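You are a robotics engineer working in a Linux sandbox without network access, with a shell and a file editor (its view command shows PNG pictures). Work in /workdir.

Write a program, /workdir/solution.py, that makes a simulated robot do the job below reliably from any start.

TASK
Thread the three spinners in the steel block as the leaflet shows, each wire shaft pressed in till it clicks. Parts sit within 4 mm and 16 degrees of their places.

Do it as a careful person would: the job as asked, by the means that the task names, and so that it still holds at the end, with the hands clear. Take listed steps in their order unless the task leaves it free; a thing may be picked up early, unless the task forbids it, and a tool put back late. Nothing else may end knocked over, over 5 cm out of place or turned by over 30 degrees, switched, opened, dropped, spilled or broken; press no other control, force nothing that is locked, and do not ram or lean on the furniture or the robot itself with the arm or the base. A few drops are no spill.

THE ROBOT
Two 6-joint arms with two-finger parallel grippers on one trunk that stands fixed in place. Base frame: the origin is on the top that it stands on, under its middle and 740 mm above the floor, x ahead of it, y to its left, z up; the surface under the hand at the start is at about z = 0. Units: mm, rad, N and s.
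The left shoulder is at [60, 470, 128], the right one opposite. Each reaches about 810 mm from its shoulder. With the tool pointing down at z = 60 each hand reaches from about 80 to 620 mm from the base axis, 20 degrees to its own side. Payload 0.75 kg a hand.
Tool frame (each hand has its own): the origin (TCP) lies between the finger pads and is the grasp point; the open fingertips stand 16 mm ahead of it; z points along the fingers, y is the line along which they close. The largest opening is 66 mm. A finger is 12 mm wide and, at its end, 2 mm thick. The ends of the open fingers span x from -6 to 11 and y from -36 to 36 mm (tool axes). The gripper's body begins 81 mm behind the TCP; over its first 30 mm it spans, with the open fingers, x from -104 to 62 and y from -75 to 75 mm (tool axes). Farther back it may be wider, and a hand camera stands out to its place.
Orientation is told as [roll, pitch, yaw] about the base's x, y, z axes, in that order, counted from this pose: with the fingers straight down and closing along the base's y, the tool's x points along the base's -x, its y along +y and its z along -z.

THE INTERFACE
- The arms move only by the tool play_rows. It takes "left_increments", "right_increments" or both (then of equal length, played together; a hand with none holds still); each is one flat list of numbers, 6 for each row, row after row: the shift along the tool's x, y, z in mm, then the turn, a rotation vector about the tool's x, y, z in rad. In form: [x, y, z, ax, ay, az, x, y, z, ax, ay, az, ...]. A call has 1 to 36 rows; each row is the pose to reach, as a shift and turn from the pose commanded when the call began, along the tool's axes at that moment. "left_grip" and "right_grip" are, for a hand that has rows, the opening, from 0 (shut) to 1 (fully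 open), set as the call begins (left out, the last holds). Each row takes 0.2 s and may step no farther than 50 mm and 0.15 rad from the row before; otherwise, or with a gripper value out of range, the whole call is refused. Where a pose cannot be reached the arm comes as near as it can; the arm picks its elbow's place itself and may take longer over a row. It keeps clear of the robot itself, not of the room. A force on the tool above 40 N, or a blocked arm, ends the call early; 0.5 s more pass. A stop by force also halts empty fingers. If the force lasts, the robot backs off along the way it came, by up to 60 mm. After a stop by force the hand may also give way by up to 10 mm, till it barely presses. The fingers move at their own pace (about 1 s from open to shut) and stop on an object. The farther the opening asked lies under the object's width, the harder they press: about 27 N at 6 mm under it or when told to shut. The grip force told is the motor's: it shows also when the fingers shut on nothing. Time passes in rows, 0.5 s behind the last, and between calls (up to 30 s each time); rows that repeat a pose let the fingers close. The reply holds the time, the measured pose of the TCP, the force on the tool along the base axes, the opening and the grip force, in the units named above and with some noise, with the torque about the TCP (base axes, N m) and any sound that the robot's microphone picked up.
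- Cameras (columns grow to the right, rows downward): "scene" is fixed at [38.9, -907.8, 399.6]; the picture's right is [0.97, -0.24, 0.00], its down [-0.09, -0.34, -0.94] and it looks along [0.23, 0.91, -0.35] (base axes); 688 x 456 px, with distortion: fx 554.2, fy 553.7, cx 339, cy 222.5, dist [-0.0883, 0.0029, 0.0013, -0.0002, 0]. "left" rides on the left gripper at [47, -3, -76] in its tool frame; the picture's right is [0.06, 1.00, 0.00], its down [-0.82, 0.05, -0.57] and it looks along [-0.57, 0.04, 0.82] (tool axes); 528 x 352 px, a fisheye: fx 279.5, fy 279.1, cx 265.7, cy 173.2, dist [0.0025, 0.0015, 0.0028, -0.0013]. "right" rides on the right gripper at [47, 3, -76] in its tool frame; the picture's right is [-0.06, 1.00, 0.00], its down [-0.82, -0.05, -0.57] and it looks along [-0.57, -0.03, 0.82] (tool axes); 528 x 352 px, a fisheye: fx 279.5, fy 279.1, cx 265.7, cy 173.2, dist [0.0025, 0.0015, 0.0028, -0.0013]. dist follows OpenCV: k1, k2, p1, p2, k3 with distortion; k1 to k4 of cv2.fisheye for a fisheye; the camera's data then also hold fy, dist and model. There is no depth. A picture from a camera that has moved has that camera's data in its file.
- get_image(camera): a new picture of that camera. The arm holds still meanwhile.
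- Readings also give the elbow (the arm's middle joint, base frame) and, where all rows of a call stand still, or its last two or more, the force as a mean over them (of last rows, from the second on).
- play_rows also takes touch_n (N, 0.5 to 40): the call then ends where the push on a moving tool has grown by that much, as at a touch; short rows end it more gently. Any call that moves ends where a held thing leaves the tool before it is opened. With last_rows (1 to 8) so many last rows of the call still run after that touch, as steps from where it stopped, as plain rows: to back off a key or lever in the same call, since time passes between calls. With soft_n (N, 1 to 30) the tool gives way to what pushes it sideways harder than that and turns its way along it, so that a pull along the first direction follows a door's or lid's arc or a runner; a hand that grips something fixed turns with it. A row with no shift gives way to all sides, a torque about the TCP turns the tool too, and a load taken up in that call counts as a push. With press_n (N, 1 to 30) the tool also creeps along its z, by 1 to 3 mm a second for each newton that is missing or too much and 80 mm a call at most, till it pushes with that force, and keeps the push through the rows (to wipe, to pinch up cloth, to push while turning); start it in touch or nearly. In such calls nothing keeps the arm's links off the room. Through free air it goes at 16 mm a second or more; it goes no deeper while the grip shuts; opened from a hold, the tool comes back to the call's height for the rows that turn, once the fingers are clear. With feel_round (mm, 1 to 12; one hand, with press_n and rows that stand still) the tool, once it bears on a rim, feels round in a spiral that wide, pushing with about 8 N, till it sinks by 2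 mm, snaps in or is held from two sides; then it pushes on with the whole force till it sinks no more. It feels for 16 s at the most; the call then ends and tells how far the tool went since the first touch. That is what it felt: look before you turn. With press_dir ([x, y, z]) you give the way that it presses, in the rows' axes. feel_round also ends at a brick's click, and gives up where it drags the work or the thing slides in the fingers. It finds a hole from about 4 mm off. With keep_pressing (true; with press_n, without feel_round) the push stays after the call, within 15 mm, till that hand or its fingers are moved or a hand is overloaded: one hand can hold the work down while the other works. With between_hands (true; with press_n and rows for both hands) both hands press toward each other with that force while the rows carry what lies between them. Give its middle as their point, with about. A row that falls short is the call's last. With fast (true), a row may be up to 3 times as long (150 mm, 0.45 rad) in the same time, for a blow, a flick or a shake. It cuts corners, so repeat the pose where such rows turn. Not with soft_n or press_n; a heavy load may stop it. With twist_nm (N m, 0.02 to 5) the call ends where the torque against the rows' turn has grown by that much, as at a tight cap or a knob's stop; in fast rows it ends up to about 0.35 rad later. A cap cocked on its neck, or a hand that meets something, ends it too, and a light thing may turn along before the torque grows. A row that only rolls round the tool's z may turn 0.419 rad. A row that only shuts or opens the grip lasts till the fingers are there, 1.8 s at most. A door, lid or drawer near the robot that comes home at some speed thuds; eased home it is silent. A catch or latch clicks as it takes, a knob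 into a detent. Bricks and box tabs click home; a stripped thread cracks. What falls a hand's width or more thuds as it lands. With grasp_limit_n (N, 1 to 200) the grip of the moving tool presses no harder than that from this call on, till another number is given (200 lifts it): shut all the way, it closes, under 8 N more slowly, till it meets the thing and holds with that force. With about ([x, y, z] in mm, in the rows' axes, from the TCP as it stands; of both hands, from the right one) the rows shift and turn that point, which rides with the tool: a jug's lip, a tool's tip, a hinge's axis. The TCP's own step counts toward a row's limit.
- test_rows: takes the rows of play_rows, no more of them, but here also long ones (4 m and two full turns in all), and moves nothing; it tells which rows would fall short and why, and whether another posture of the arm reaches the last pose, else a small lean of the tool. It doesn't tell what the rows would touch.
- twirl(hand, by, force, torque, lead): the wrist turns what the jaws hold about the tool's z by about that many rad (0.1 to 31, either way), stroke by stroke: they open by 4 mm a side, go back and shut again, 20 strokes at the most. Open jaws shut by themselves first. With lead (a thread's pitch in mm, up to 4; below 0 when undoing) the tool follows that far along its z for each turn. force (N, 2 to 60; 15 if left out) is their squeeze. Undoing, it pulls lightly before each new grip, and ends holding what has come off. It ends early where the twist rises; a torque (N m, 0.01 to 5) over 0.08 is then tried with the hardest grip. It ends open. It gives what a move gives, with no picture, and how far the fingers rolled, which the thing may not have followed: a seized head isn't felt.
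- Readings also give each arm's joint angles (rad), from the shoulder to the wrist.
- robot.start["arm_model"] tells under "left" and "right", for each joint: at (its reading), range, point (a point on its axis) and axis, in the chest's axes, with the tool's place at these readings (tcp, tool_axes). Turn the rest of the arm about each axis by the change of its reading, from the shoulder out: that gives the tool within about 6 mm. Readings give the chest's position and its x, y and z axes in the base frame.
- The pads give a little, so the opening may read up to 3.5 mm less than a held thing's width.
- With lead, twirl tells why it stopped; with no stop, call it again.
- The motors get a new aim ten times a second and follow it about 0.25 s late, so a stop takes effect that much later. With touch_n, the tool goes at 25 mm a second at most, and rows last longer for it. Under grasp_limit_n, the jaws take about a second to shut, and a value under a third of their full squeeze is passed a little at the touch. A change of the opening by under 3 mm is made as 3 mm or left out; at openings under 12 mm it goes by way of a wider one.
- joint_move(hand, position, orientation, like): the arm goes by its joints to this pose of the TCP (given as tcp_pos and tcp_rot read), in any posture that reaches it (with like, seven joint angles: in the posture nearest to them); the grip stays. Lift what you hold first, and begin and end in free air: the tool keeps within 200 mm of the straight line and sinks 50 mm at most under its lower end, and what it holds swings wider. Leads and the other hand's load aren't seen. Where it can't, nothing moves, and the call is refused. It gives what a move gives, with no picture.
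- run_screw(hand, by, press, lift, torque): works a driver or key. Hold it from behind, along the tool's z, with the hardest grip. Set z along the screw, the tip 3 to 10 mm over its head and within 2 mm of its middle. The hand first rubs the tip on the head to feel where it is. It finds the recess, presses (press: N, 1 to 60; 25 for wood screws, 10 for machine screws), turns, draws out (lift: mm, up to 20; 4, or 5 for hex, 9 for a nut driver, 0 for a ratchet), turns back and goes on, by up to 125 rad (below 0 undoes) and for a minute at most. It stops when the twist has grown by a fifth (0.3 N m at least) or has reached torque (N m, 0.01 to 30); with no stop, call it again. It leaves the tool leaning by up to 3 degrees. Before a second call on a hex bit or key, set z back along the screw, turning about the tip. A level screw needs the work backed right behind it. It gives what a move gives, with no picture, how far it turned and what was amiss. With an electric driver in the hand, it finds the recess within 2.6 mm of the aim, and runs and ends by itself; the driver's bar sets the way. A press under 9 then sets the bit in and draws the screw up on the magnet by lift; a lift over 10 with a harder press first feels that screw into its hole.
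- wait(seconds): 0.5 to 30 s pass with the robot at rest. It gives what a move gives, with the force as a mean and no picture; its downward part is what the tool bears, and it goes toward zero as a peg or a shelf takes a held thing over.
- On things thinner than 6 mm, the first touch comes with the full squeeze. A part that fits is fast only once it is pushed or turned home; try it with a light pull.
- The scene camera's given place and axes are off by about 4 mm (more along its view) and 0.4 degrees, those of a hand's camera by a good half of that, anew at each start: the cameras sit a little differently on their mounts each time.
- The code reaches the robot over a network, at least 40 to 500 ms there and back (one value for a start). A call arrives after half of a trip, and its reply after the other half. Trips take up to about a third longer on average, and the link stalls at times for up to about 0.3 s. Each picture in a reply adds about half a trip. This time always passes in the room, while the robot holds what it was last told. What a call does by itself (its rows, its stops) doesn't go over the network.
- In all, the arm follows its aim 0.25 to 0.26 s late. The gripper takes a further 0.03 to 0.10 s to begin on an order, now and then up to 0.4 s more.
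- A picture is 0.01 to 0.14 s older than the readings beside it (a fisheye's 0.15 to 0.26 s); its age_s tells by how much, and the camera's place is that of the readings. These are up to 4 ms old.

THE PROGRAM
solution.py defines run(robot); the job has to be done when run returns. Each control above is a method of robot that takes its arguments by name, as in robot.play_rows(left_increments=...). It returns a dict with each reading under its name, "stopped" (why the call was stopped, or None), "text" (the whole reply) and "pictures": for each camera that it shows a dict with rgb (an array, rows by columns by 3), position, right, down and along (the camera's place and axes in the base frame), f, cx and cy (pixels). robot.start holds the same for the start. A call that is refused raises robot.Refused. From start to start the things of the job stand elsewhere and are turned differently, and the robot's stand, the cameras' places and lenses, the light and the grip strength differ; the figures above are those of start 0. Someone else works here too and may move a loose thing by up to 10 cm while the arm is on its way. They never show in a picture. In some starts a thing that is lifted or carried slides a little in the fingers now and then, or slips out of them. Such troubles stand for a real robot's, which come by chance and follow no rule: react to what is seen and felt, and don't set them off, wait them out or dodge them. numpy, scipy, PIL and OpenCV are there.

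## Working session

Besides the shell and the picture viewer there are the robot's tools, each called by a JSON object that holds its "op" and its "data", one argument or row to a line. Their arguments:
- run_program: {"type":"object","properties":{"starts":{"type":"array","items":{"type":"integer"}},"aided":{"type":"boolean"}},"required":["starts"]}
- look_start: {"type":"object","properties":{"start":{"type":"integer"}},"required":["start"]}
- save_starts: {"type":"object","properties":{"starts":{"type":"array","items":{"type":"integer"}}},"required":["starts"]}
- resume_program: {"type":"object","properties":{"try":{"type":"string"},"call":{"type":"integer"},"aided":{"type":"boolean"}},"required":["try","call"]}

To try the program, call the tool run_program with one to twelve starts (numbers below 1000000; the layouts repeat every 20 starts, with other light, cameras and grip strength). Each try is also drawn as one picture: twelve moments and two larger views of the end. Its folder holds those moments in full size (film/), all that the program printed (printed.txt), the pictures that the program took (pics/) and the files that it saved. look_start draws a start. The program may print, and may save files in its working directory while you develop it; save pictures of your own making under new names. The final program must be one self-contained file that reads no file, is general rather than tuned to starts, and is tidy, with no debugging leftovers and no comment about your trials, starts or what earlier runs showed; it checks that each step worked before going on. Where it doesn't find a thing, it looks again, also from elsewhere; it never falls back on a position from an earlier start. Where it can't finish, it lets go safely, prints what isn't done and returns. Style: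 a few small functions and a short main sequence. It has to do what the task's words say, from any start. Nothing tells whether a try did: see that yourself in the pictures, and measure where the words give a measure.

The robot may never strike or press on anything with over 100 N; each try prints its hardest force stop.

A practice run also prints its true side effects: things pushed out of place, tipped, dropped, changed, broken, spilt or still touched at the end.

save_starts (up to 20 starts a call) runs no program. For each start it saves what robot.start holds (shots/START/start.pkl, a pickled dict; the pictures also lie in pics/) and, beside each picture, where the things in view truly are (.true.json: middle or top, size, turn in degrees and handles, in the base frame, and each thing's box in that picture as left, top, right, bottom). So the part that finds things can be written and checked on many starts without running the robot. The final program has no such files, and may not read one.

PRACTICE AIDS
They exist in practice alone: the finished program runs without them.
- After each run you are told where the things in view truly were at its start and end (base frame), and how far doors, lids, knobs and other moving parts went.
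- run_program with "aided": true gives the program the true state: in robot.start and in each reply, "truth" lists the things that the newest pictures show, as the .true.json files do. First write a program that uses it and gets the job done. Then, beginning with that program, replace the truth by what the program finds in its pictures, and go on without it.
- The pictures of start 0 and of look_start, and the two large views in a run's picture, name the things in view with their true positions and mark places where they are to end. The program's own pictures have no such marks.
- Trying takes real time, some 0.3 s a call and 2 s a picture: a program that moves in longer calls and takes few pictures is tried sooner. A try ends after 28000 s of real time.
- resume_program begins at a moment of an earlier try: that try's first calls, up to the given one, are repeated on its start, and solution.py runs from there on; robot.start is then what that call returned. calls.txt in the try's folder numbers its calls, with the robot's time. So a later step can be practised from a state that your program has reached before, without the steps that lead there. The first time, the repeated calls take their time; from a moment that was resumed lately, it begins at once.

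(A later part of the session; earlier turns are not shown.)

```bash
cd /workdir && cat src/70_picking* src/72_threading* src/80_job*
```

```text
# ---------------------------------------------------------------- picking up and laying down

CLOSE_BLURS = (8, 6, 4, 3, 2, 1.5, 1, 1)
BACK_OFF = 26.0
FINGERTIPS = np.array([2.25, 0, 16])
# The cost of a grasp from which on the fingers are likely to miss a blade.
HEMMED_IN = 6.0
# The share of a sure score that will do after one, two and three rounds of pictures.
LENIENCE = (1.0, 0.8, 0.6)


def sharpen(bench, thing, views):
    """A thing's pose as close pictures show it."""
    shape, standing = thing.shape, thing.axis[2] > 0.98
    on_wire = any(stack and stack[0] is not thing and np.linalg.norm((thing.p - stack[0].p)[:2]) < 5 for stack in bench.stacks.values())
    views = bench.unhidden(views, thing.middle, but=thing)
    swivel = 0.2 if not standing else {'skirt': 0.06, 'blade': (0.02, 0.02, 0.2)}.get(shape.kind, 0.003)
    options = dict(shift=6.0, swivel=swivel, blurs=CLOSE_BLURS)
    guess = upright(thing, thing.p[2]) if standing and shape.kind != 'skirt' else thing
    seen = best_fit([guess], views, **options)
    if on_wire and seen.score < 1.5 * shape.sure_score:
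        seen = max(seen, find_on_wire(shape, thing.p, thing.p[2] + np.array([-5, 0, 5]), views), key=lambda s: s.score)
    elif not on_wire and (seen.score < shape.sure_score or shape.kind == 'blade'):
        guesses = [Sighting(shape, guess.p + shift, guess.R) for shift in grid((-7, 0, 7), (-7, 0, 7), 0)]
        seen = best_fit(guesses + [identify(shape, thing.middle, views)], views, **options)
    note('  sharpen', shape, 'score %.2f match %.2f' % (seen.score, seen.match), 'moved', seen.middle - thing.middle, 'turned %.1f' % np.degrees(np.linalg.norm(rotvec(seen.R @ thing.R.T))), 'tilt %.1f' % np.degrees(np.arccos(min(seen.axis[2], 1))), 'low %.1f' % seen.at(shape.points)[:, 2].min(), fits=[(seen, views)])  #D
    return seen


def sight_held(hand, views):
    """Updates the pose of the thing in the fingers. One camera hardly sees it swing, so that takes clear evidence."""
    held, site, views = hand.held.anchor, hand.held.site, [view.in_hand() for view in views]
    if hand.opening < 0.3 * site.width:
        raise Stopped(f'the {held.shape} has left the fingers')
    up, pads = unit(hand.pose[1][2] * [1, 0, 1]), held.at(site.middle)
    options = dict(axes=np.c_[np.cross([0, 1, 0], up), [0, 1, 0], up], pivot=site.middle)
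    seen = best_fit([held], views, shift=(0.35, 0.4, 1.2), swivel=(0.03, 0.003, 0.1), blurs=CLOSE_BLURS[2:], **options)
    guesses = [Sighting(held.shape, pads + R @ (held.p - pads) - drop * up, R @ held.R)
               for R in about(1, np.radians((-50, -25, 0, 25, 50))) for drop in (0, 4)]
    other = best_fit(guesses, views, shift=(1.0, 0.6, 3.0), swivel=(0.04, 0.3, 0.1), blurs=CLOSE_BLURS, **options)
    note('   loose score %.2f match %.2f' % (other.score, other.match), 'moved', (other.at(site.middle) - pads) @ options['axes'], 'turned', np.degrees(rotvec(other.R @ held.R.T)) @ options['axes'], 'TAKEN' * int(other.score > 1.3 * seen.score + 0.04))  #D
    if other.score > 1.3 * seen.score + 0.04:
        seen = other  #D
        hand.held = Held(other, site)
    else:
        hand.held = Held(seen, site, held)
    note('  held score %.2f match %.2f' % (seen.score, seen.match), 'moved', (seen.at(site.middle) - pads) @ options['axes'], 'turned', np.degrees(rotvec(seen.R @ held.R.T)) @ options['axes'], 'y %.2f' % seen.at(site.middle)[1], 'lean %.0f' % np.degrees(np.arctan2(-seen.axis[0], -seen.axis[2])), 'op', hand.opening, fits=[(seen, views)])  #D


def close_on(bench, grasp):
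    """Goes to a planned grasp and shuts the fingers on the thing."""
    hand, back = grasp.hand, -grasp.R[:, 2]
    bench.room(hand).travel(hand.arm.inverse(grasp.p + BACK_OFF * back, grasp.R))
    hand.home_in(grasp.p, grasp.R, back, (17, 9, 4, 0), 0.9)
    hand.grip(0, 6, grasp_limit_n=grasp.site.force)
    note('  shut', hand.opening, 'off', (hand.pose[0] - grasp.p) @ grasp.R, np.degrees(rotvec(grasp.R.T @ hand.pose[1])))  #D
    if not -4 - 0.15 * grasp.site.width < hand.opening - grasp.site.width < 2:
        hand.grip(grasp.opening, 4)
        hand.line(grasp.p + BACK_OFF * back, grasp.R)
        raise Stopped(f'the fingers missed the {grasp.thing.shape}')
    held = Held(grasp.thing.in_frame(*hand.pose), grasp.site)
    note('  in hand y %.1f' % held.at(grasp.site.middle)[1], fits=[(held, [])])  #D
    held.p[1] -= held.at(grasp.site.middle)[1]
    return held


def look_and_plan(bench, grasp, onward):
    """Looks at a thing from beside its grasp and plans the grasp anew; again while in doubt, or if much has changed."""
    hand, thing, views, doubts = grasp.hand, grasp.thing, [], 0
    hand.grip(grasp.opening, 3)
    for _ in range(5):
        room = bench.room(hand)
        views += room.pictures_from(viewpoints_beside(room, few(thing.balls), grasp.p - grasp.R @ (10, 0, 32), grasp.R, views))
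        seen = sharpen(bench, thing, views)
        if seen.score < LENIENCE[doubts] * thing.shape.sure_score or not bench.admits(seen):
            doubts += 1
            if doubts == len(LENIENCE):
                break
            continue
        moved, tipped = np.linalg.norm(seen.middle - thing.middle), seen.axis @ thing.axis < 0.9
        thing.p, thing.R = seen.p, seen.R
        before, grasp = grasp, plan_grasp(bench, hand, thing, onward, near=grasp.R)
        note('  replanned', grasp)  #D
        if grasp is None:
            return None
        if grasp.opening != before.opening:
            hand.grip(grasp.opening, 4)
        if moved > 7:
            views = []
        elif len(views) > 4 or not (tipped or np.linalg.norm(rotvec(grasp.R @ before.R.T)) > 0.4):
            return grasp
    bench.absent.append(thing)
    raise Stopped(f'the {thing.shape} is not where it was')


def peg_in(bench, thing):
    """If a thing sits on a peg or in the rack: how far above its foot that ends, and the board. Else 0 and None."""
    for side, board in bench.boards.items():
        for x, y, top in PEGS[side] + RACK * (side < 0):
            if thing.axis[2] > 0.95 and np.linalg.norm((board.at((x, y, 0)) - thing.p)[:2]) < 6.5:
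                return top - thing.p[2], board
    return 0.0, None


def lift_clear(bench, hand, thing):
    """Lifts the held thing, in short steps while a peg runs through it, and sees that the board stays behind."""
    (p, R), (top, board) = hand.pose, peg_in(bench, thing)
    tight = max(top - MOUTH[thing.shape.kind], 0)
    if board:
        for rise in np.linspace(0, tight + 2, int(tight / 5) + 2)[1:]:
            hand.line(p + rise * UP, R, step=2, learn=False)
            note('   lift', rise.round(), hand.pose[0] - p - rise * UP)  #D
        before = hand.look().without_held()
        hand.line(p + (tight + 18) * UP, R, step=7)
        if has_come_along(before, hand.look().without_held(), board, thing.p):
            hand.line(p, R, step=3, learn=False)
            let_go(hand, p - BACK_OFF * R[:, 2])
            raise Stopped(f'the {thing.shape} sticks on its peg')
    for colour, stack in bench.stacks.items():
        if stack and np.linalg.norm((thing.p - stack[0].p)[:2]) < 5:
            top = entry_of(bench, colour)[2] - thing.p[2]
    hand.line(p + max(top + 14, tight + 18, 32) * UP, R, step=7)


def pick_up(bench, planned, onward):
    """Takes a loose thing and lifts it off whatever it is on, unless a close look speaks against the planned grasp."""
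    hand, thing, grasp = planned.hand, planned.thing, look_and_plan(bench, planned, onward)
    if cost_of(grasp) > max(planned.cost + 3, HEMMED_IN):
        park(bench, hand)
        return False
    bench.missed.append(grasp)
    hand.held = close_on(bench, grasp)
    bench.loose.remove(thing)
    lift_clear(bench, hand, thing)
    sight_held(hand, [hand.look()])
    bench.missed.pop()
    return True


def resting_places(bench, hand):
    """Poses over the bare table for the held thing, the likely best first: in free room, its top toward the shoulder."""
    held, shape, room, arm = hand.held, hand.held.shape, bench.room(hand), hand.arm
    spots = grid(np.arange(150, 480, 30), np.arange(-480, 481, 30), 8)
    free = np.min([room.to_balls(spots, room.balls)] + [slab.gap(spots) for slab in room.slabs], 0)
    way = (arm.shoulder - spots)[:, :2]
    cost = np.where(free > 35, short_of(free, 70, 20) + ((np.linalg.norm(way, axis=1) - 390) / 80) ** 2, np.inf)
    cost += short_of(420, abs(spots[:, :2]).max(1), 30)
    tilts = np.radians([tilt for tilt, _ in RESTS[shape.kind]])
    askews = (0, -0.3, 0.3, -0.8, 0.8, -1.5, 1.5)
    k, swerve, tilt, askew, fall = grid(np.argsort(cost)[:14], np.arange(-9, 9) * np.pi / 9, tilts, askews, (1.5, 5)).T
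    k = k.astype(int)
    axes = about(2, np.arctan2(way[k, 1], way[k, 0]) + swerve + np.pi * (tilt < 0)) @ about(1, tilt + askew)
    feet = spots[k] - apply(axes, shape.middle)
    feet[:, 2] = fall - (axes[:, 2] @ shape.points.T).min(1)
    q = arm.inverse(*held.tool_pose(feet, axes))
    total = cost[k] + room_cost(room, q, held.site.width + 8, -1.0) + arm.strain(q)
    total += (tilt != 0) * (1 + 2 * swerve ** 2) + 1.5 * fall + 30 * abs(askew)
    return [Sighting(shape, feet[j], axes[j]) for j in np.argsort(total)[:12:2] if np.isfinite(total[j])]


def lay_down(bench, hand, rate=None):
    """Puts the held thing on the bare table; rate gives the cost of going on from a place."""
    held, places = hand.held, resting_places(bench, hand)
    if not places:
        raise Stopped(f'no place to lay the {held.shape} down')
    place = min(places, key=rate) if rate else places[0]
    p, R = held.tool_pose(place.p, place.R)
    note('  lay down', place.p, 'tilt %.0f' % np.degrees(np.arccos(place.axis[2])))  #D
    bench.room(hand).travel(hand.arm.inverse(p + 25 * UP, R))
    for above in (12, 5, 0):
        hand.line(p + above * UP, R, step=4, learn=above > 0)
    bench.loose.append(held.from_frame(*hand.pose))
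    let_go(hand, p - BACK_OFF * R[:, 2])


def let_go(hand, away):
    """Opens the fingers and draws the TCP back to this point."""
    held, hand.held = hand.held, None
    hand.grip(held.site.width + 10, 4)
    hand.line(away, step=7)


def park(bench, hand):
    bench.room(hand).travel(parked(hand))


def best_grasp(bench, things, onward):
    """The best grasp of any of these things, with the nearer hand if that does well; onward gives a hand's rating."""
    best = None
    for hand in sorted(bench.hands, key=lambda h: min(np.linalg.norm(t.p - h.arm.shoulder) for t in things)):
        if best is None or best.cost > 5:
            for thing in things:
                best = plan_grasp(bench, hand, thing, onward(hand), limit=best.cost if best else 25) or best
    return best


def cost_of(grasp):
    return grasp.cost if grasp else np.inf


def rating(bench, thing, onward):
    """Rates another place for a thing by the best grasp that it would allow there."""
    def rate(place):
        loose, bench.loose = bench.loose, [other for other in bench.loose if other is not thing]
        grasp, bench.loose = best_grasp(bench, [place], onward), loose
        return cost_of(grasp)
    return rate


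def slides(bench, room, thing):
    """Shifts along which a lying blade meets nothing, each with the pose in which it would then rest; the roomiest first."""
    def gaps(points):
        return np.min([room.to_balls(points, room.balls)] + [slab.gap(points) for slab in room.slabs], 0)

    points, found = thing.balls[::3, :3], []
    tilt = RESTS['blade'][int(thing.axis[2] < 0)][0]
    R = about(2, np.arctan2(thing.R[1, 1], thing.R[0, 1]) - np.pi / 2) @ about(1, np.radians(tilt))
    floor = BOARD_TOP * (points[:, 2].min() > BOARD_TOP - 4)
    for heading, length in grid(np.arange(16) * np.pi / 8, (25, 40, 60, 85)):
        shift = length * about(2, heading)[:, 0]
        place = Sighting(thing.shape, thing.middle + shift - R @ thing.shape.middle, R)
        place.p[2] += floor - place.at(thing.shape.points)[:, 2].min()
        on_way = gaps(points + 2 * UP + np.linspace(0, 1, 12)[:, None, None] * shift).min(1)
        under = np.min([slab.gap(place.balls[:, :3] * [1, 1, 0] + 6 * UP) for slab in bench.decks()], 0)
        if on_way.min() > min(on_way[0], 0) - 1.5 and (under.max() < 0 if floor else under.min() > 2):
            round_sleeve = gaps(place.at(6 * UP) + np.array([[0, 0, 2.0], [0, 0, 30], [0, 0, 60]]))
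            found.append((short_of(round_sleeve, (25, 40, 55), 10)[bool(floor):].sum() + length / 60, shift, place))
    return [entry[1:] for entry in sorted(found, key=lambda entry: entry[0])]


def plan_slide(bench, hand, thing, rate):
    """The best way to slide a blade under the shut fingertips: a cost, the TCP at both ends, its axes, the blade's pose."""
    room, plans = bench.room(hand, but=thing), []
    R = tool_axes(*np.radians(grid(np.arange(0, 360, 15), (0, 15, 30))).T)
    for shift, place in slides(bench, room, thing):
        ends = np.array([thing.middle, place.middle])[:, None] + 3 * UP - R @ FINGERTIPS
        path = np.vstack([[ends[0] + 30 * UP], np.linspace(*ends, 6), [ends[1] + 30 * UP]])
        q = hand.arm.inverse(path, R)
        costs = np.max([room_cost(room, at, 0.0, 0.0) + hand.arm.strain(at) for at in q], 0) + 12 * (1 + R[:, 2, 2])
        costs[~(abs(np.diff(q, axis=0)).max((0, 2)) < 0.5)] = np.inf
        if np.isfinite(costs.min()):
            plans.append((costs.min() + rate(place), *ends[:, costs.argmin()], R[costs.argmin()], place))
        if len(plans) == 6:
            break
    return min(plans, key=lambda plan: plan[0], default=(np.inf,))


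def slide(bench, thing, rate):
    """Slides a blade that lies too hemmed in for the fingers to a freer place; tells whether there was a way."""
    hand = min(bench.hands, key=lambda h: np.linalg.norm(thing.p - h.arm.shoulder))
    plan = plan_slide(bench, hand, thing, rate)
    if np.isinf(plan[0]):
        return False
    _, start, end, R, place = plan
    note(' slide', thing.shape, thing.p, 'by', end - start, 'cost %.1f' % plan[0], 'slant %.0f' % np.degrees(np.arccos(-R[2, 2])))  #D
    hand.grip(0, 6)
    bench.room(hand).travel(hand.arm.inverse(start + 30 * UP, R))
    hand.home_in(start + 5 * UP, R, UP, (10, 0), 1.5)
    for goal in (start - 5 * UP, end - 5 * UP):
        hand.line(goal, R, step=3, learn=False)
        note('   at', hand.pose[0] - goal)  #D
    hand.line(end + 30 * UP, R, step=5, learn=False)
    thing.p, thing.R = place.p, place.R
    park(bench, hand)
    return True


def fetch(bench, colour, shape):
    """Gets a thing into a hand in a way that lets it be threaded; one that lies awkwardly is moved elsewhere first."""
    def onward(hand):
        return threading_cost(bench, hand, colour)

    def anyhow(hand):
        return lambda held: 0.0

    for worst in (7.0, 9.0, 11.0, 15.0, 25.0):
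        things = [thing for thing in bench.loose if thing.shape is shape]
        things = [thing for thing in things if np.linalg.norm((thing.p - bench.hole(colour))[:2]) < 5] or things
        if not things:
            raise Stopped(f'no {shape} in sight')
< truncated lines 283-304 >
... (-2.7, -1), (2.7, 1)]]


def plan_descent(bench, hand, colour):
    """The held thing's axes on the way down at this station, and how far above its seat to let go."""
    cost, heading, above = best_descent(bench, bench.room(hand), colour, hand.held)
    note('  descent cost %.1f heading %.0f above %.0f' % (cost, np.degrees(heading_error(bench, heading)), above))  #D
    if np.isinf(cost):
        raise Stopped(f'no way to bring the {hand.held.shape} down as it is held')
    return about(2, heading), above


def find_hole(bench, colour, views):
    """Updates the block's place from close pictures of one hole; tells whether they show it."""
    guess = Sighting(Shape('hole', colour, marks(colour, STATIONS[colour])), bench.block.p, bench.block.R)
    seen = fit(guess, views, (3.0, 3.0, 0.7), (1e-3, 1e-3, 0.02), CLOSE_BLURS)
    note('  target match %.2f' % seen.match, 'moved', seen.middle - guess.middle, 'spread', seen.spread[:3], fits=[(seen, views)])  #D
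    found = seen.match > 0.2 and seen.spread[:2].max() < 1.0
    if found:
        bench.block = upright(Sighting(BLOCK, seen.p, seen.R), seen.p[2])
    return found


def find_tip(bench, colour, views, bare):
    """Updates a wire's place from close pictures of its bare end; tells whether they show it."""
    shift, count = find_line(views, bare[0], bare[-1], 2.2 if len(bench.stacks[colour]) == 1 else 1.5)
    note('  target match %.2f' % (count / 10), 'moved', shift, fits=[(Sighting(Shape('tip', colour, [Piece(bare[[0, -1]], 'steel', 30)]), shift, np.eye(3)), views)])  #D
    for thing in bench.stacks[colour] if count > 1 else ():
        thing.p = thing.p + shift
    return count > 1


def take_aim(bench, hand, colour, axes):
    """Looks at the station from several sides, and updates its place and that of the thing in the fingers."""
    room, shape, entry, views = bench.room(hand), hand.held.shape, entry_of(bench, colour), []
    p, R = hand.held.tool_pose(entry + (12 - min(MOUTH[shape.kind], 0)) * UP, axes)
    bare = min(entry[2] - seat_of(bench, colour)[2] - 2, 50)
    points = entry + (lathe((4.8, 0))[::6] if shape is WIRE else np.linspace(-bare * UP, 0, 6))
    for count in (2 if shape is WIRE else 3, 2, 2):
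        views += room.pictures_from(viewpoints_beside(room, points, p, R, views, count))
        sight_held(hand, views[-count:])
        past = [view.without_held() for view in views]
        if find_hole(bench, colour, past) if shape is WIRE else find_tip(bench, colour, past, points):
            return
    raise Stopped(f'the {colour} station is not where it was')


def is_caught(hand):
    """Feels whether the held thing is kept from moving sideways, as by a wire that runs through it."""
    (p, R), ends = hand.pose, []
    for side in (5, -5):
        hand.line(p + side * R[:, 1], R, step=2.5, learn=False, hold=2)
        ends.append((hand.pose[0] - p) @ R[:, 1])
    hand.line(p + np.mean(ends) * R[:, 1], R, step=2.5, learn=False, hold=2)
    note('   apart', np.r_[ends[0] - ends[1], np.mean(ends)], hand.pose[0] - p)  #D
    return ends[0] - ends[1] < 7.4


def enter(hand, mouth, axes):
    """Lowers the mouth of the held thing through this point; tells whether it went in, and rises again if not."""
    p, R = hand.held.tool_pose(mouth - MOUTH[hand.held.shape.kind] * UP, axes)
    hand.home_in(p + 2.5 * UP, R, UP, (8, 3.5, 0), 0.7)
    note('  hover', hand.pose[0] - p)  #D
    for depth in (2, 5.5, 9.5):
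        hand.line(p - depth * UP, R, step=1.6, learn=False)
        note('   depth', depth, hand.pose[0] - p + depth * UP)  #D
        if hand.pose[0][2] > p[2] - depth + 4:
            break
    else:
        if hand.held.shape is WIRE or is_caught(hand):
            return True
    hand.line(p + 14 * UP, R, step=4, learn=False)
    return False


def search(bench, hand, colour):
    """Gets the held thing started on its wire, or a wire in its hole; tells how far above its seat to let go."""
    mouth = MOUTH[hand.held.shape.kind]
    for tries in SEARCH:
        take_aim(bench, hand, colour, plan_descent(bench, hand, colour)[0])
        (axes, above), anchor = plan_descent(bench, hand, colour), hand.held.anchor
        p, R = hand.held.tool_pose(entry_of(bench, colour) + (max(18, 14 + mouth) - mouth) * UP, axes)
        bench.room(hand).travel(hand.arm.inverse(p + 6 * (mouth > 0) * UP, R))
        if mouth > 0:
            hand.home_in(p, R, UP, (4, 0), 2.0)
        for ahead, aside in tries:
            if enter(hand, entry_of(bench, colour) + ahead * unit(np.cross(R[:, 1], UP)) + aside * R[:, 1], axes):
                return above
            sight_held(hand, [hand.look()])
            if hand.held.anchor is not anchor:
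                break
        hand.line(p + 6 * UP, R, step=7)
    raise Stopped(f'the {hand.held.shape} does not go in')


def put_on(bench, hand, colour):
    """Brings the held thing onto its wire, or a wire into its hole, lowers it to its seat and lets go."""
    shape, hand.clicked = hand.held.shape, False
    above = search(bench, hand, colour)
    start, R = hand.pose
    p = start + (seat_of(bench, colour)[2] + above - hand.held.from_frame(start, R).p[2]) * UP
    try:
        hand.line(p + 3 * UP if start[2] > p[2] + 6 else start, R, step=7, learn=False)
        hand.line(p, R, step=2, learn=False)
        note('  seated', hand.pose[0] - p, hand.opening)  #D
        if shape is WIRE:
            hand.bear_down(35)
            hand.ease_off()
    finally:
        let_go(hand, hand.pose[0] - BACK_OFF * R[:, 2] if shape is WIRE else start + 28 * UP)


def on_station(bench, hand, colour, shape, seat, but=None, lenient=True):
    """Looks for a shape at a station, on this seat or anywhere above it; from more sides while in doubt."""
    views, top = [], seat[2] if shape is WIRE else entry_of(bench, colour)[2] - MOUTH[shape.kind]
    turns = about(2, np.radians(np.arange(0, 360, 30 if shape.kind == 'blade' else 360)) - heading_error(bench, 0.0))
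    for share, highest in zip(LENIENCE if lenient else (1.2, 1.1), (seat[2], top, top)):
        heights, room = np.arange(seat[2], highest + 5, 6), bench.room(hand)
        spot = Sighting(shape, seat + min(heights.mean() - seat[2], 15) * UP, turns[0])
        room.balls = np.vstack([room.balls, rod(spot.p, np.r_[seat[:2], top + 5], 6)] + [Sighting(shape, seat, R).balls[::3] for R in turns])
        for q in viewpoints_beside(room, few(spot.balls), *side_view(room, spot, views), views):
            clear = room.room_at(hand.joints[None], hand.opening)[0] > 10
            views += (room if clear else bench.room(hand)).pictures_from([q])
        seen = find_on_wire(shape, seat, heights, bench.unhidden(views, spot.middle, but))
        note('  on station score %.2f match %.2f' % (seen.score, seen.match), 'off', seen.p - seat, 'tilt %.1f' % np.degrees(np.arccos(min(seen.axis[2], 1))), 'heading %.1f' % np.degrees(heading_error(bench, seen.heading)), fits=[(seen, views)])  #D
        if seen.score > share * shape.sure_score and np.linalg.norm((seen.p - seat)[:2]) < 4:
            return seen
    return None


# ---------------------------------------------------------------- turning the blades

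HEADING_TOLERANCE = np.radians(6.0)


def best_arc(bench, room, thing, held):
    """The postures that turn a held blade about its wire toward its heading, as far as there is room, and what is left."""
    arm, error, arcs = room.hand.arm, heading_error(bench, thing.heading), []
    for angle in (-error, np.sign(error) * 2 * np.pi - error):
        turns = np.linspace(0, angle, int(abs(angle) / 0.09) + 2)
        p, R = held.tool_pose(thing.p, about(2, turns) @ thing.R)
        q, back = arm.inverse(p, R), arm.inverse(p - BACK_OFF * R[..., 2], R)
        free = arm.allows(q, 0.06) & arm.allows(back, 0.06) & (abs(np.diff(q, axis=0, prepend=q[:1])).max(1) < 0.4)
        count = free.cumprod().sum()
        cost = arm.strain(q[:count]) + np.maximum(*(room_cost(room, at[:count], held.site.width + 8, -1.0) for at in (q, back)))
        count = max((cost < 9).cumprod().sum(), 1)
        arcs.append((q[:count], abs(angle - turns[count - 1]) + 0.05 * abs(angle)))
        if count == len(turns):
            break
    return min(arcs, key=lambda arc: arc[1])


def turn_blade(bench, colour, thing):
    """Grips a threaded blade, turns it toward the heading that the leaflet shows, lets go and looks at it."""
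    def onward(hand):
        room = bench.room(hand, but=thing)
        return lambda held: 5 * best_arc(bench, room, thing, held)[1]

    grasp = best_grasp(bench, [thing], onward)
    note(' turn', grasp, 'by %.0f' % -np.degrees(heading_error(bench, thing.heading)))  #D
    grasp = grasp and look_and_plan(bench, grasp, onward(grasp.hand))
    if grasp is None:
        raise Stopped(f'no way to grasp the {thing.shape}')
    hand = grasp.hand
    hand.held = close_on(bench, grasp)
    try:
        hand.follow(best_arc(bench, bench.room(hand, but=thing), thing, hand.held)[0], learn=False)
        thing.R = hand.held.from_frame(*hand.pose).R
        note('  turned to %.0f' % np.degrees(heading_error(bench, thing.heading)))  #D
    finally:
        let_go(hand, hand.pose[0] - BACK_OFF * hand.pose[1][:, 2])
    sight_blade(bench, hand, colour, thing)


def sight_blade(bench, hand, colour, thing):
    seen = on_station(bench, hand, colour, thing.shape, seat_of(bench, colour, bench.stacks[colour].index(thing)), but=thing)
    if seen is None:
        raise Stopped(f'the {thing.shape} is not on the {colour} wire')
    thing.p, thing.R = seen.p, seen.R
    park(bench, hand)


# ---------------------------------------------------------------- the job

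ATTEMPTS = 7


def get_ready(bench):
    """Surveys the table, calibrates both arms on its pictures and finds the things."""
    for hand in bench.hands:
        hand.sync()
    views = survey(bench.hands)
    spots, misfit = calibrate(bench.hands, views)
    for hand in bench.hands:
        hand.grey = table_grey([view for view in views if view.hand is hand])
    bench.leaflet = find_leaflet(spots)
    bench.take_stock(views)
    bench.level()
    note('ready: misfit %.2f' % misfit, len(spots), len(bench.loose))  #D


def get_clear(bench, hand):
    """Lifts a hand from wherever it has stopped, lays down what it still holds and parks it."""
    if hand.held is None or hand.opening < 0.3 * hand.held.site.width:
        hand.held = None
        hand.grip(max(hand.opening + 4, 16), 4)
    (p, R), top = hand.pose, SURVEY_HEIGHT + (20 if hand.held else 0)
    for _ in range(2):
        path = hand.arm.inverse(grid(p[0], p[1], np.arange(hand.pose[0][2], top, 10)), R)
        path = path[hand.arm.allows(path, -0.02).cumprod() > 0]
        if len(path) > 1:
            hand.follow(path, learn=False)
    hand.sync()
    if hand.held:
        lay_down(bench, hand)
    park(bench, hand)


def start_afresh(bench):
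    """Frees both hands and finds everything anew."""
    for hand in sorted(bench.hands, key=lambda h: h.pose[0][2]):
        get_clear(bench, hand)
    bench.surveys += 1
    bench.take_stock(survey(bench.hands, bench.surveys))


def with_retries(bench, action):
    """Does an action; after a mishap the table is surveyed again and the action is told so."""
    for attempt in range(ATTEMPTS):
        try:
            if attempt:
                start_afresh(bench)
            return action(attempt > 0)
        except Stopped as why:
            print('Trouble:', why)
            note('!!!!!', why, [f.name for f in traceback.extract_tb(why.__traceback__)[1:]])  #D
    raise Stopped(f'given up after {ATTEMPTS} attempts')


def nearer_hand(bench, colour):
    return min(bench.hands, key=lambda hand: np.linalg.norm(bench.hole(colour) - hand.arm.shoulder))


def is_seated(bench, hand, colour, shape, lenient):
    """Looks whether a thing has come to its seat and books it there; one that is short of it counts as loose."""
    seat = seat_of(bench, colour)
    seen = on_station(bench, hand, colour, shape, seat, lenient=lenient)
    seated = seen and seen.p[2] < seat[2] + (3.3 if shape.kind == 'blade' else 4.5)
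    seated = seated and (shape is not WIRE or any(h.clicked for h in bench.hands))
    if seen:
        bench.loose = [thing for thing in bench.loose if np.linalg.norm((thing.p - seat)[:2]) > 12]
        (bench.stacks[colour] if seated else bench.loose).append(upright(seen, seen.p[2]) if shape is WIRE else seen)
    park(bench, hand)
    return seated


def add_part(bench, colour, shape):
    """Threads one thing, or presses one wire in."""
    def attempt(again):
        nonlocal brought
        if len(bench.stacks[colour]) > count:
            return
        if brought and is_seated(bench, nearer_hand(bench, colour), colour, shape, lenient=False):
            return bench.take_stock(bench.views)
        hand, brought = fetch(bench, colour, shape), True
        put_on(bench, hand, colour)
        if not is_seated(bench, hand, colour, shape, lenient=True):
            raise Stopped(f'the {shape} has not come to its seat')

    count, brought = len(bench.stacks[colour]), False
    for hand in bench.hands:
        hand.clicked = False
    with_retries(bench, attempt)


def align_blades(bench, colour, look_first=False):
    """Turns the blade on this wire, if there is one, till it points as the leaflet shows."""
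    def attempt(again):
        if again or look_first:
            sight_blade(bench, nearer_hand(bench, colour), colour, thing)
        for _ in range(6):
            if abs(heading_error(bench, thing.heading)) < HEADING_TOLERANCE * (2 if look_first else 1):
                return
            turn_blade(bench, colour, thing)
        raise Stopped(f'the {thing.shape} does not turn')

    for thing in bench.stacks[colour]:
        if thing.shape.kind == 'blade':
            with_retries(bench, attempt)


def thread_spinners(bench):
    for step in STEPS:
        for colour in sorted(step, key=lambda c: -np.linalg.norm(bench.hole(c) - bench.hands[0].arm.shoulder)):
            add_part(bench, colour, step[colour])
            if step[colour].kind == 'blade':
                align_blades(bench, colour)
    for colour in STATIONS:
        align_blades(bench, colour, look_first=True)


def give_up(bench, why):
    """Tells what is missing and gets the hands empty and out of the way."""
    print(f'Not finished: {why}.')
    for colour in STATIONS:
        print(f'Missing at the {colour} label:', ', '.join(map(str, bench.missing(colour))) or 'no part')
    for hand in bench.hands:
        try:
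            if bench.block:
                get_clear(bench, hand)
        except Stopped as trouble:
            print(f'The {hand.name} hand stays where it is: {trouble}.')


def run(robot):
    bench = Bench((Hand(robot, 'left'), Hand(robot, 'right')))
    try:
        get_ready(bench)
        thread_spinners(bench)
        print('The three spinners are threaded.')
    except Stopped as why:
        give_up(bench, why)
```

```bash
cd /workdir && sed -n 275,297p src/70_picking* && sed -n 1,14p src/72_threading* && cat src/30_hand* src/58_recipe* src/64_bench*
```

```text
    def anyhow(hand):
        return lambda held: 0.0

    for worst in (7.0, 9.0, 11.0, 15.0, 25.0):
        things = [thing for thing in bench.loose if thing.shape is shape]
        things = [thing for thing in things if np.linalg.norm((thing.p - bench.hole(colour))[:2]) < 5] or things
        if not things:
            raise Stopped(f'no {shape} in sight')
        grasp = best_grasp(bench, things, onward)
        note(' plan', grasp)  #D
        shift = None if cost_of(grasp) < worst else best_grasp(bench, things, anyhow)
        if cost_of(grasp) < max(worst, min(cost_of(shift), HEMMED_IN) + 2):
            if pick_up(bench, grasp, onward(grasp.hand)):
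                return grasp.hand
        elif (shape.kind == 'blade' and cost_of(shift) > HEMMED_IN and worst < 15
              and any(slide(bench, thing, rating(bench, thing, anyhow)) for thing in things)):
            continue
        elif shift:
            note(' shift', shift)  #D
            if pick_up(bench, shift, anyhow(shift.hand)):
                lay_down(bench, shift.hand, rating(bench, shift.thing, onward))
                park(bench, shift.hand)
    raise Stopped(f'no way to grasp the {shape}')


# ---------------------------------------------------------------- threading

# Where to try, ahead of and beside the place that the pictures give; each round begins with new pictures.
SEARCH = [[(0, 0), (-1.4, 0), (1.4, 0)], [(0, 0), (-2.7, 0), (2.7, 0)], [(0.7, 1.5), (-0.7, -1.5), (-4, 0), (4, 0)],
          [(0, 0), (-1.4, 1.3), (1.4, -1.3), (-2.7, -1), (2.7, 1)]]


def plan_descent(bench, hand, colour):
    """The held thing's axes on the way down at this station, and how far above its seat to let go."""
    cost, heading, above = best_descent(bench, bench.room(hand), colour, hand.held)
    note('  descent cost %.1f heading %.0f above %.0f' % (cost, np.degrees(heading_error(bench, heading)), above))  #D
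    if np.isinf(cost):
# ---------------------------------------------------------------- one arm with its gripper and camera

FULL_OPENING = 66.0
# How far the command leads each joint when it turns down (first row) and up: at the start, and the bounds of what is learnt.
LAG = np.array([[-3.0, -38.0, -13.0, -4.0, -5.0, -4.0], [3.0, -4.0, 3.0, 4.0, 4.0, 4.0]]) * 1e-3
LAG_LEEWAY = np.array([6.0, 22.0, 18.0, 11.0, 11.0, 9.0]) * 1e-3
JOINT_STIFFNESS = np.array([60.0, 200, 400, 20, 135, 10]) * 1e3


class Stopped(Exception):
    """A move ended early or went astray."""


class Hand:
    """Works in true joint angles (reading plus offset) and commands ahead of the joints' friction."""

    def __init__(self, robot, name):
        self.robot, self.name, self.side = robot, name, 1 if name == 'right' else -1
        self.arm, self.as_read, self.lens = Arm(self.side), Arm(self.side), Lens(robot.start['pictures'][name])
        self.errors, self.mounts, self.grey = np.zeros(12), [], None
        self.held, self.clicked, self.lag = None, False, LAG
        self.read(robot.start)
        self.aim = self.q.copy()

    def read(self, reply):
        """Takes in a reply; the joint readings are sharpened by the finer readings of the tool."""
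        self.reply, self.opening = reply, reply[self.name + '_opening']
        self.force = np.array(reply[self.name + '_force'], float)
        self.clicked |= any(line.startswith('heard') and ('snap' in line or 'click' in line)
                            for line in reply.get('text', '').splitlines())
        q = np.delete(reply[self.name + '_joint angles'], 2)
        self.read_p = np.array(reply[self.name + '_tcp_pos'], float)
        self.read_R = Rotation.from_euler('xyz', reply[self.name + '_tcp_rot']).as_matrix() @ TOOL_DOWN
        p, R = self.as_read.forward(q)[:2]
        weight = np.array([8.0] * 3 + [1000.0] * 3)
        J = self.as_read.jacobian(q) * weight[:, None]
        gap = np.r_[self.read_p - p, rotvec(self.read_R @ R.T)] * weight
        self.q = q + np.linalg.solve(J.T @ J + 1e6 * np.eye(6), J.T @ gap)

    @property
    def joints(self):
        return self.q + self.errors[:6]

    @property
    def pose(self):
        return self.arm.forward(self.joints)[:2]

    def mount(self):
        """The camera's true place and axes in the tool's frame."""
        mean = np.median(self.mounts, 0)
        axes = turn(mean[3:])
        return mean[:3] + axes @ self.errors[6:9], axes @ turn(self.errors[9:])

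    def look(self):
        picture = self.robot.get_image(camera=self.name)['pictures'][self.name]
        self.mounts.append(np.r_[(picture['position'] - self.read_p) @ self.read_R,
                                 rotvec(self.read_R.T @ camera_axes(picture))])
        return View(self, picture)

    def call(self, control, **arguments):
        try:
            self.read(control(**arguments))
        except self.robot.Refused as why:
            raise Stopped(f'refused: {why}') from why

    def sync(self):
        """Makes the commanded pose known again. The hand has to be in free air."""
        aim = self.q + self.lag.mean(0)
        p, R = self.as_read.forward(aim)[:2]
        angles = Rotation.from_matrix(R @ TOOL_DOWN).as_euler('xyz')
        self.call(self.robot.joint_move, hand=self.name, position=p.tolist(), orientation=angles.tolist(),
                  like=np.insert(aim, 2, 0).tolist())
        self.aim = aim

    def send(self, aims, **options):
        """Plays these commanded joint angles as rows, with more rows where a step is too long."""
        aims = np.vstack([self.aim, aims])
        p, R = self.as_read.forward(aims)[:2]
        size = np.maximum(np.linalg.norm(np.diff(p, axis=0), axis=1) / 44,
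                          np.linalg.norm(rotvec(R[1:] @ flip(R[:-1])), axis=1) / 0.135)
        aims = np.vstack([np.linspace(a, b, int(n) + 2)[1:] for a, b, n in zip(aims, aims[1:], size)])
        for part in np.array_split(aims, -(-len(aims) // 36)):
            p0, R0 = self.as_read.forward(self.aim)[:2]
            p, R = self.as_read.forward(part)[:2]
            rows = np.hstack([(p - p0) @ R0, rotvec(R0.T @ R)])
            self.going = part[-1]  #D
            self.call(self.robot.play_rows, **{self.name + '_increments': rows.ravel().tolist()}, **options)
            self.aim = part[-1]
            if self.reply['stopped']:
                self.aim = self.q.copy()
                raise Stopped(self.reply['stopped'])

    def follow(self, path, learn=True, hold=3, **options):
        """Moves through these true joint angles, a row each, and learns the friction from where it ends."""
        at, aim, way, aims = self.q, self.aim, np.zeros(6), []
        for q in np.asarray(path) - self.errors[:6]:
            moves = abs(q - at) > 8e-4
            way = np.where(moves, np.sign(q - at), way)
            at = np.where(moves, q, at)
            aim = np.where(moves, q + np.where(way > 0, self.lag[1], self.lag[0]), aim)
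            aims.append(aim)
        first = np.asarray(path)[min(2, len(path) - 1)] - self.joints
        taken_up = self.q + self.lag.mean(0) + 0.4 * np.sign(first) * np.diff(self.lag, axis=0)[0]
        start = self.q
        self.send([np.where(abs(first) > 8e-4, taken_up, self.aim)] + aims + [aim] * hold, **options)
        if learn:
            self.learn_lag(way, at - start)

    def learn_lag(self, way, travel):
        surprise = np.clip(self.aim - self.q - np.where(way > 0, self.lag[1], self.lag[0]), -0.012, 0.012)
        gain = np.where(way == 0, 0, np.where(abs(travel) > 0.008, 0.6, 0.25))
        change = gain * surprise * np.array([np.where(way < 0, 1, 0.4), np.where(way > 0, 1, 0.4)])
        self.lag = np.clip(self.lag + change, LAG - LAG_LEEWAY, LAG + LAG_LEEWAY)

    def swing(self, corners, step):
        """Goes through these postures, straight in joint space, easing in and out."""
        corners = np.vstack([self.joints, corners])
        dense = np.linspace(corners[:-1], corners[1:], 12, axis=1).reshape(-1, 6)
        p, R = self.arm.forward(dense)[:2]
        sizes = [np.linalg.norm(np.diff(p, axis=0), axis=1) / step, abs(np.diff(dense, axis=0)).max(1) / 0.14,
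                 np.linalg.norm(rotvec(R[1:] @ flip(R[:-1])), axis=1) / 0.125]
        rows = np.r_[0, np.max(sizes, 0) + 1e-9].cumsum()
        share = np.r_[0.5, np.ones(int(rows[-1])), 0.5].cumsum()
        self.follow(np.array([np.interp(share / share[-1] * rows[-1], rows, q) for q in dense.T]).T)

    def line(self, p, R=None, step=12.0, **options):
        """Takes the TCP straight to a pose, step mm a row."""
        p0, R0 = self.pose
        spin = np.zeros(3) if R is None else rotvec(R @ R0.T)
        rows = int(max(np.linalg.norm(p - p0) / step, np.linalg.norm(spin) / 0.08)) + 1
        share = np.arange(1, rows + 1)[:, None] / rows
        path = self.arm.inverse(p0 + share * (p - p0), turn(share * spin) @ R0)
        if not self.arm.allows(path, -0.02).all():
            raise Stopped('out of reach')
        self.follow(path, **options)

    def home_in(self, p, R, way, stops, within):
        """Comes up to a pose from this way, halting at each distance; again if it ends too far to the side."""
        for _ in range(4):
            for back in stops:
                self.line(p + back * way, R, step=6)
            aside = np.linalg.norm(np.cross(self.pose[0] - p, way))
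            if aside < within:
                return
            stops = stops[-2:]
        if aside > within + 3.5:
            raise Stopped('something holds the hand back')

    def bear_down(self, limit):
        """Pushes straight down, ever harder, till a click or this force; the joints are loaded in step so that the hand stays put."""
        rest, (p, R) = self.aim, self.pose
        per_newton, drift = -self.arm.jacobian(self.joints)[2] / JOINT_STIFFNESS, np.zeros(6)
        for push in range(4, 50, 3):
            aim = rest + push * per_newton + drift
            self.send([(self.aim + aim) / 2, aim, aim])
            note('   push', push, self.pose[0] - p, np.degrees(rotvec(self.pose[1] @ R.T)), 'F', self.force, 'raw %.0f' % np.linalg.norm(self.force), self.clicked)  #D
            if self.clicked or np.linalg.norm(self.force) > limit:
                break
            drift += 0.8 * np.nan_to_num(self.arm.inverse(np.r_[p[:2], self.pose[0][2]], R) - self.joints)

    def ease_off(self):
        self.send(np.linspace(self.aim, self.q + self.lag.mean(0), 4)[1:])

    def grip(self, opening, rows=1, **options):
        rest = self.q + self.lag.mean(0) + 0.5 * (self.aim - self.q - self.lag.mean(0))
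        self.send([rest] * rows, **{self.name + '_grip': float(np.clip(opening / FULL_OPENING, 0, 1))}, **options)




# ---------------------------------------------------------------- the leaflet's recipe

SKIRTS = {colour: skirt(colour) for colour in ('purple', 'green', 'orange')}
BEADS = {colour: bead(colour) for colour in ('white', 'yellow', 'black', 'purple', 'red')}
GOLD, SILVER = blade('gold'), blade('silver')
# The leaflet's steps in their order: what goes on the wire at each label.
STEPS = [{'purple': WIRE, 'green': WIRE, 'orange': WIRE},
         SKIRTS,
         {'purple': WEIGHT, 'green': WEIGHT, 'orange': WEIGHT},
         {'purple': BEADS['white'], 'green': BEADS['yellow'], 'orange': BEADS['black']},
         {'purple': BEADS['purple'], 'green': GOLD, 'orange': GOLD},
         {'purple': SILVER, 'green': BEADS['red'], 'orange': BEADS['white']},
         {'purple': BEADS['red']}]
# The way the blades point, from the direction purple to orange.
BLADE_HEADING = np.radians(-21.0)


# ---------------------------------------------------------------- what is known of the table

def upright(thing, height):
    """The same thing, level and at this height."""
    return Sighting(thing.shape, np.r_[thing.p[:2], height], about(2, thing.heading))


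class Bench:
    """The two hands, the fixtures, the loose parts, what is on each wire, and sightings and grasps that failed."""

    def __init__(self, hands):
        self.hands, self.stacks, self.loose = hands, {colour: [] for colour in STATIONS}, []
        self.views, self.boards, self.block, self.leaflet = [], {}, None, None
        self.absent, self.missed, self.surveys = [], [], 0

    def other(self, hand):
        return self.hands[hand is self.hands[0]]

    def take_stock(self, views):
        """Finds the fixtures and all the parts that aren't threaded yet in the pictures of a survey."""
        wood = from_above(views, BOARD_TOP, ['wood'])['wood']
        self.views, self.boards = views, {side: find_board(views, wood, side) for side in PEGS}
        before, self.block = self.block, find_block(views, self.block)
        for thing in self.threaded():
            moved = thing.in_frame(before.p, before.R).from_frame(np.r_[self.block.p[:2], before.p[2]], self.block.R)
            thing.p, thing.R = moved.p, moved.R
        wanted = [shape for colour in STATIONS for shape in self.missing(colour)]
        racked = [fit(Sighting(WIRE, p + 3 * UP, np.eye(3)), best_views(views, p + 53 * UP), 3.0, 0.03)
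                  for p in self.boards[-1].at(RACK)]
        wires = sorted(racked, key=lambda w: -w.match)[:wanted.count(WIRE)]
        self.loose = wires + find_parts(self, [s for s in wanted if s is not WIRE], wires + self.threaded())

    def likely(self, shape, point):
        """Nil inside the leaflet, the block and the boards' labels; low far from a shape's board and where it was not."""
        barred = [Slab(board.at((-101, 0, 0)), board.R, (9, 50, BOARD_TOP + 8)) for board in self.boards.values()]
        barred += [self.leaflet, self.walls()[1]]
        home = self.boards[1 if shape.kind in ('bead', 'blade') else -1]
        doubts = sum(thing.shape is shape and np.linalg.norm(thing.middle - point) < 18 for thing in self.absent)
        return all(slab.gap(point) > 0 for slab in barred) * 0.4 ** (doubts + (np.linalg.norm(point - home.p) > 280))

    def admits(self, seen):
        """Whether a sighting lies above the table and before the leaflet, whose print shows parts, too."""
        points = seen.at(seen.shape.points)
        lowest = points[:, 2].min() - self.block.p[2]
        return lowest > -6 and self.leaflet.gap(points).min() > (-8 if lowest < 4 else -2)

    def level(self):
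        """Tilts and lifts the frame so that the things rest at the known heights of table, boards, pegs and rack."""
        feet = [self.block.p] + [board.at((-101, 0, 0)) for board in self.boards.values()]
        for thing in self.loose:
            points = thing.at(thing.shape.points)
            foot = points[points[:, 2].argmin()]
            rests = np.array([RACK_TOP] if thing.shape is WIRE else [0, BOARD_TOP, 20.0])
            feet.append(foot - UP * rests[abs(foot[2] - self.block.p[2] - rests).argmin()])
        rows = np.c_[np.array(feet)[:, :2], np.ones(len(feet))]
        plane = least_squares(lambda c: rows @ c - np.array(feet)[:, 2], [0, 0, self.block.p[2]], loss='cauchy').x
        p, R = plane[2] * UP, turn([plane[1], -plane[0], 0])
        for arm in (hand.arm for hand in self.hands):
            arm.shoulder, arm.axes = (arm.shoulder - p) @ R, R.T @ arm.axes
        for view in self.views:
            view.locate()
        self.loose = [thing.in_frame(p, R) for thing in self.loose]
        self.block = upright(self.block.in_frame(p, R), 0)
        self.boards = {side: upright(board.in_frame(p, R), 0) for side, board in self.boards.items()}

    def threaded(self):
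        return [thing for stack in self.stacks.values() for thing in stack]

    def missing(self, colour):
        return [step[colour] for step in STEPS if colour in step][len(self.stacks[colour]):]

    def hole(self, colour):
        return self.block.at((STATIONS[colour], 0, BLOCK_TOP))

    def room(self, hand, but=None):
        """What this hand has to keep clear of, leaving out one thing."""
        balls = [thing.balls for thing in self.loose + self.threaded() if thing is not but]
        balls += [rod(board.at((x, y, BOARD_TOP)), board.at((x, y, top - 3.5)), 3.5)
                  for side, board in self.boards.items() for x, y, top in PEGS[side]]
        return Room(hand, self.other(hand), balls, self.decks() + self.walls() + [self.leaflet])

    def decks(self):
        return [Slab(board.p, board.R, (110, 100, BOARD_TOP)) for board in self.boards.values()]

    def walls(self):
        """The rack and the block."""
        return [Slab(self.boards[-1].at((84, 0, 0)), self.boards[-1].R, (13, 86, RACK_TOP)),
                Slab(self.block.p, self.block.R, (130, 30, BLOCK_TOP))]

    def unhidden(self, views, point, but=None):
        """These pictures, with the other things that lie before a point counted as cover."""
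        things = [thing for thing in self.loose + self.threaded() if thing is not but and thing.shape is not WIRE]
        return [view.without(thing for thing in things if np.linalg.norm(thing.middle - view.p) < np.linalg.norm(point - view.p) + 10)
                for view in views]
```

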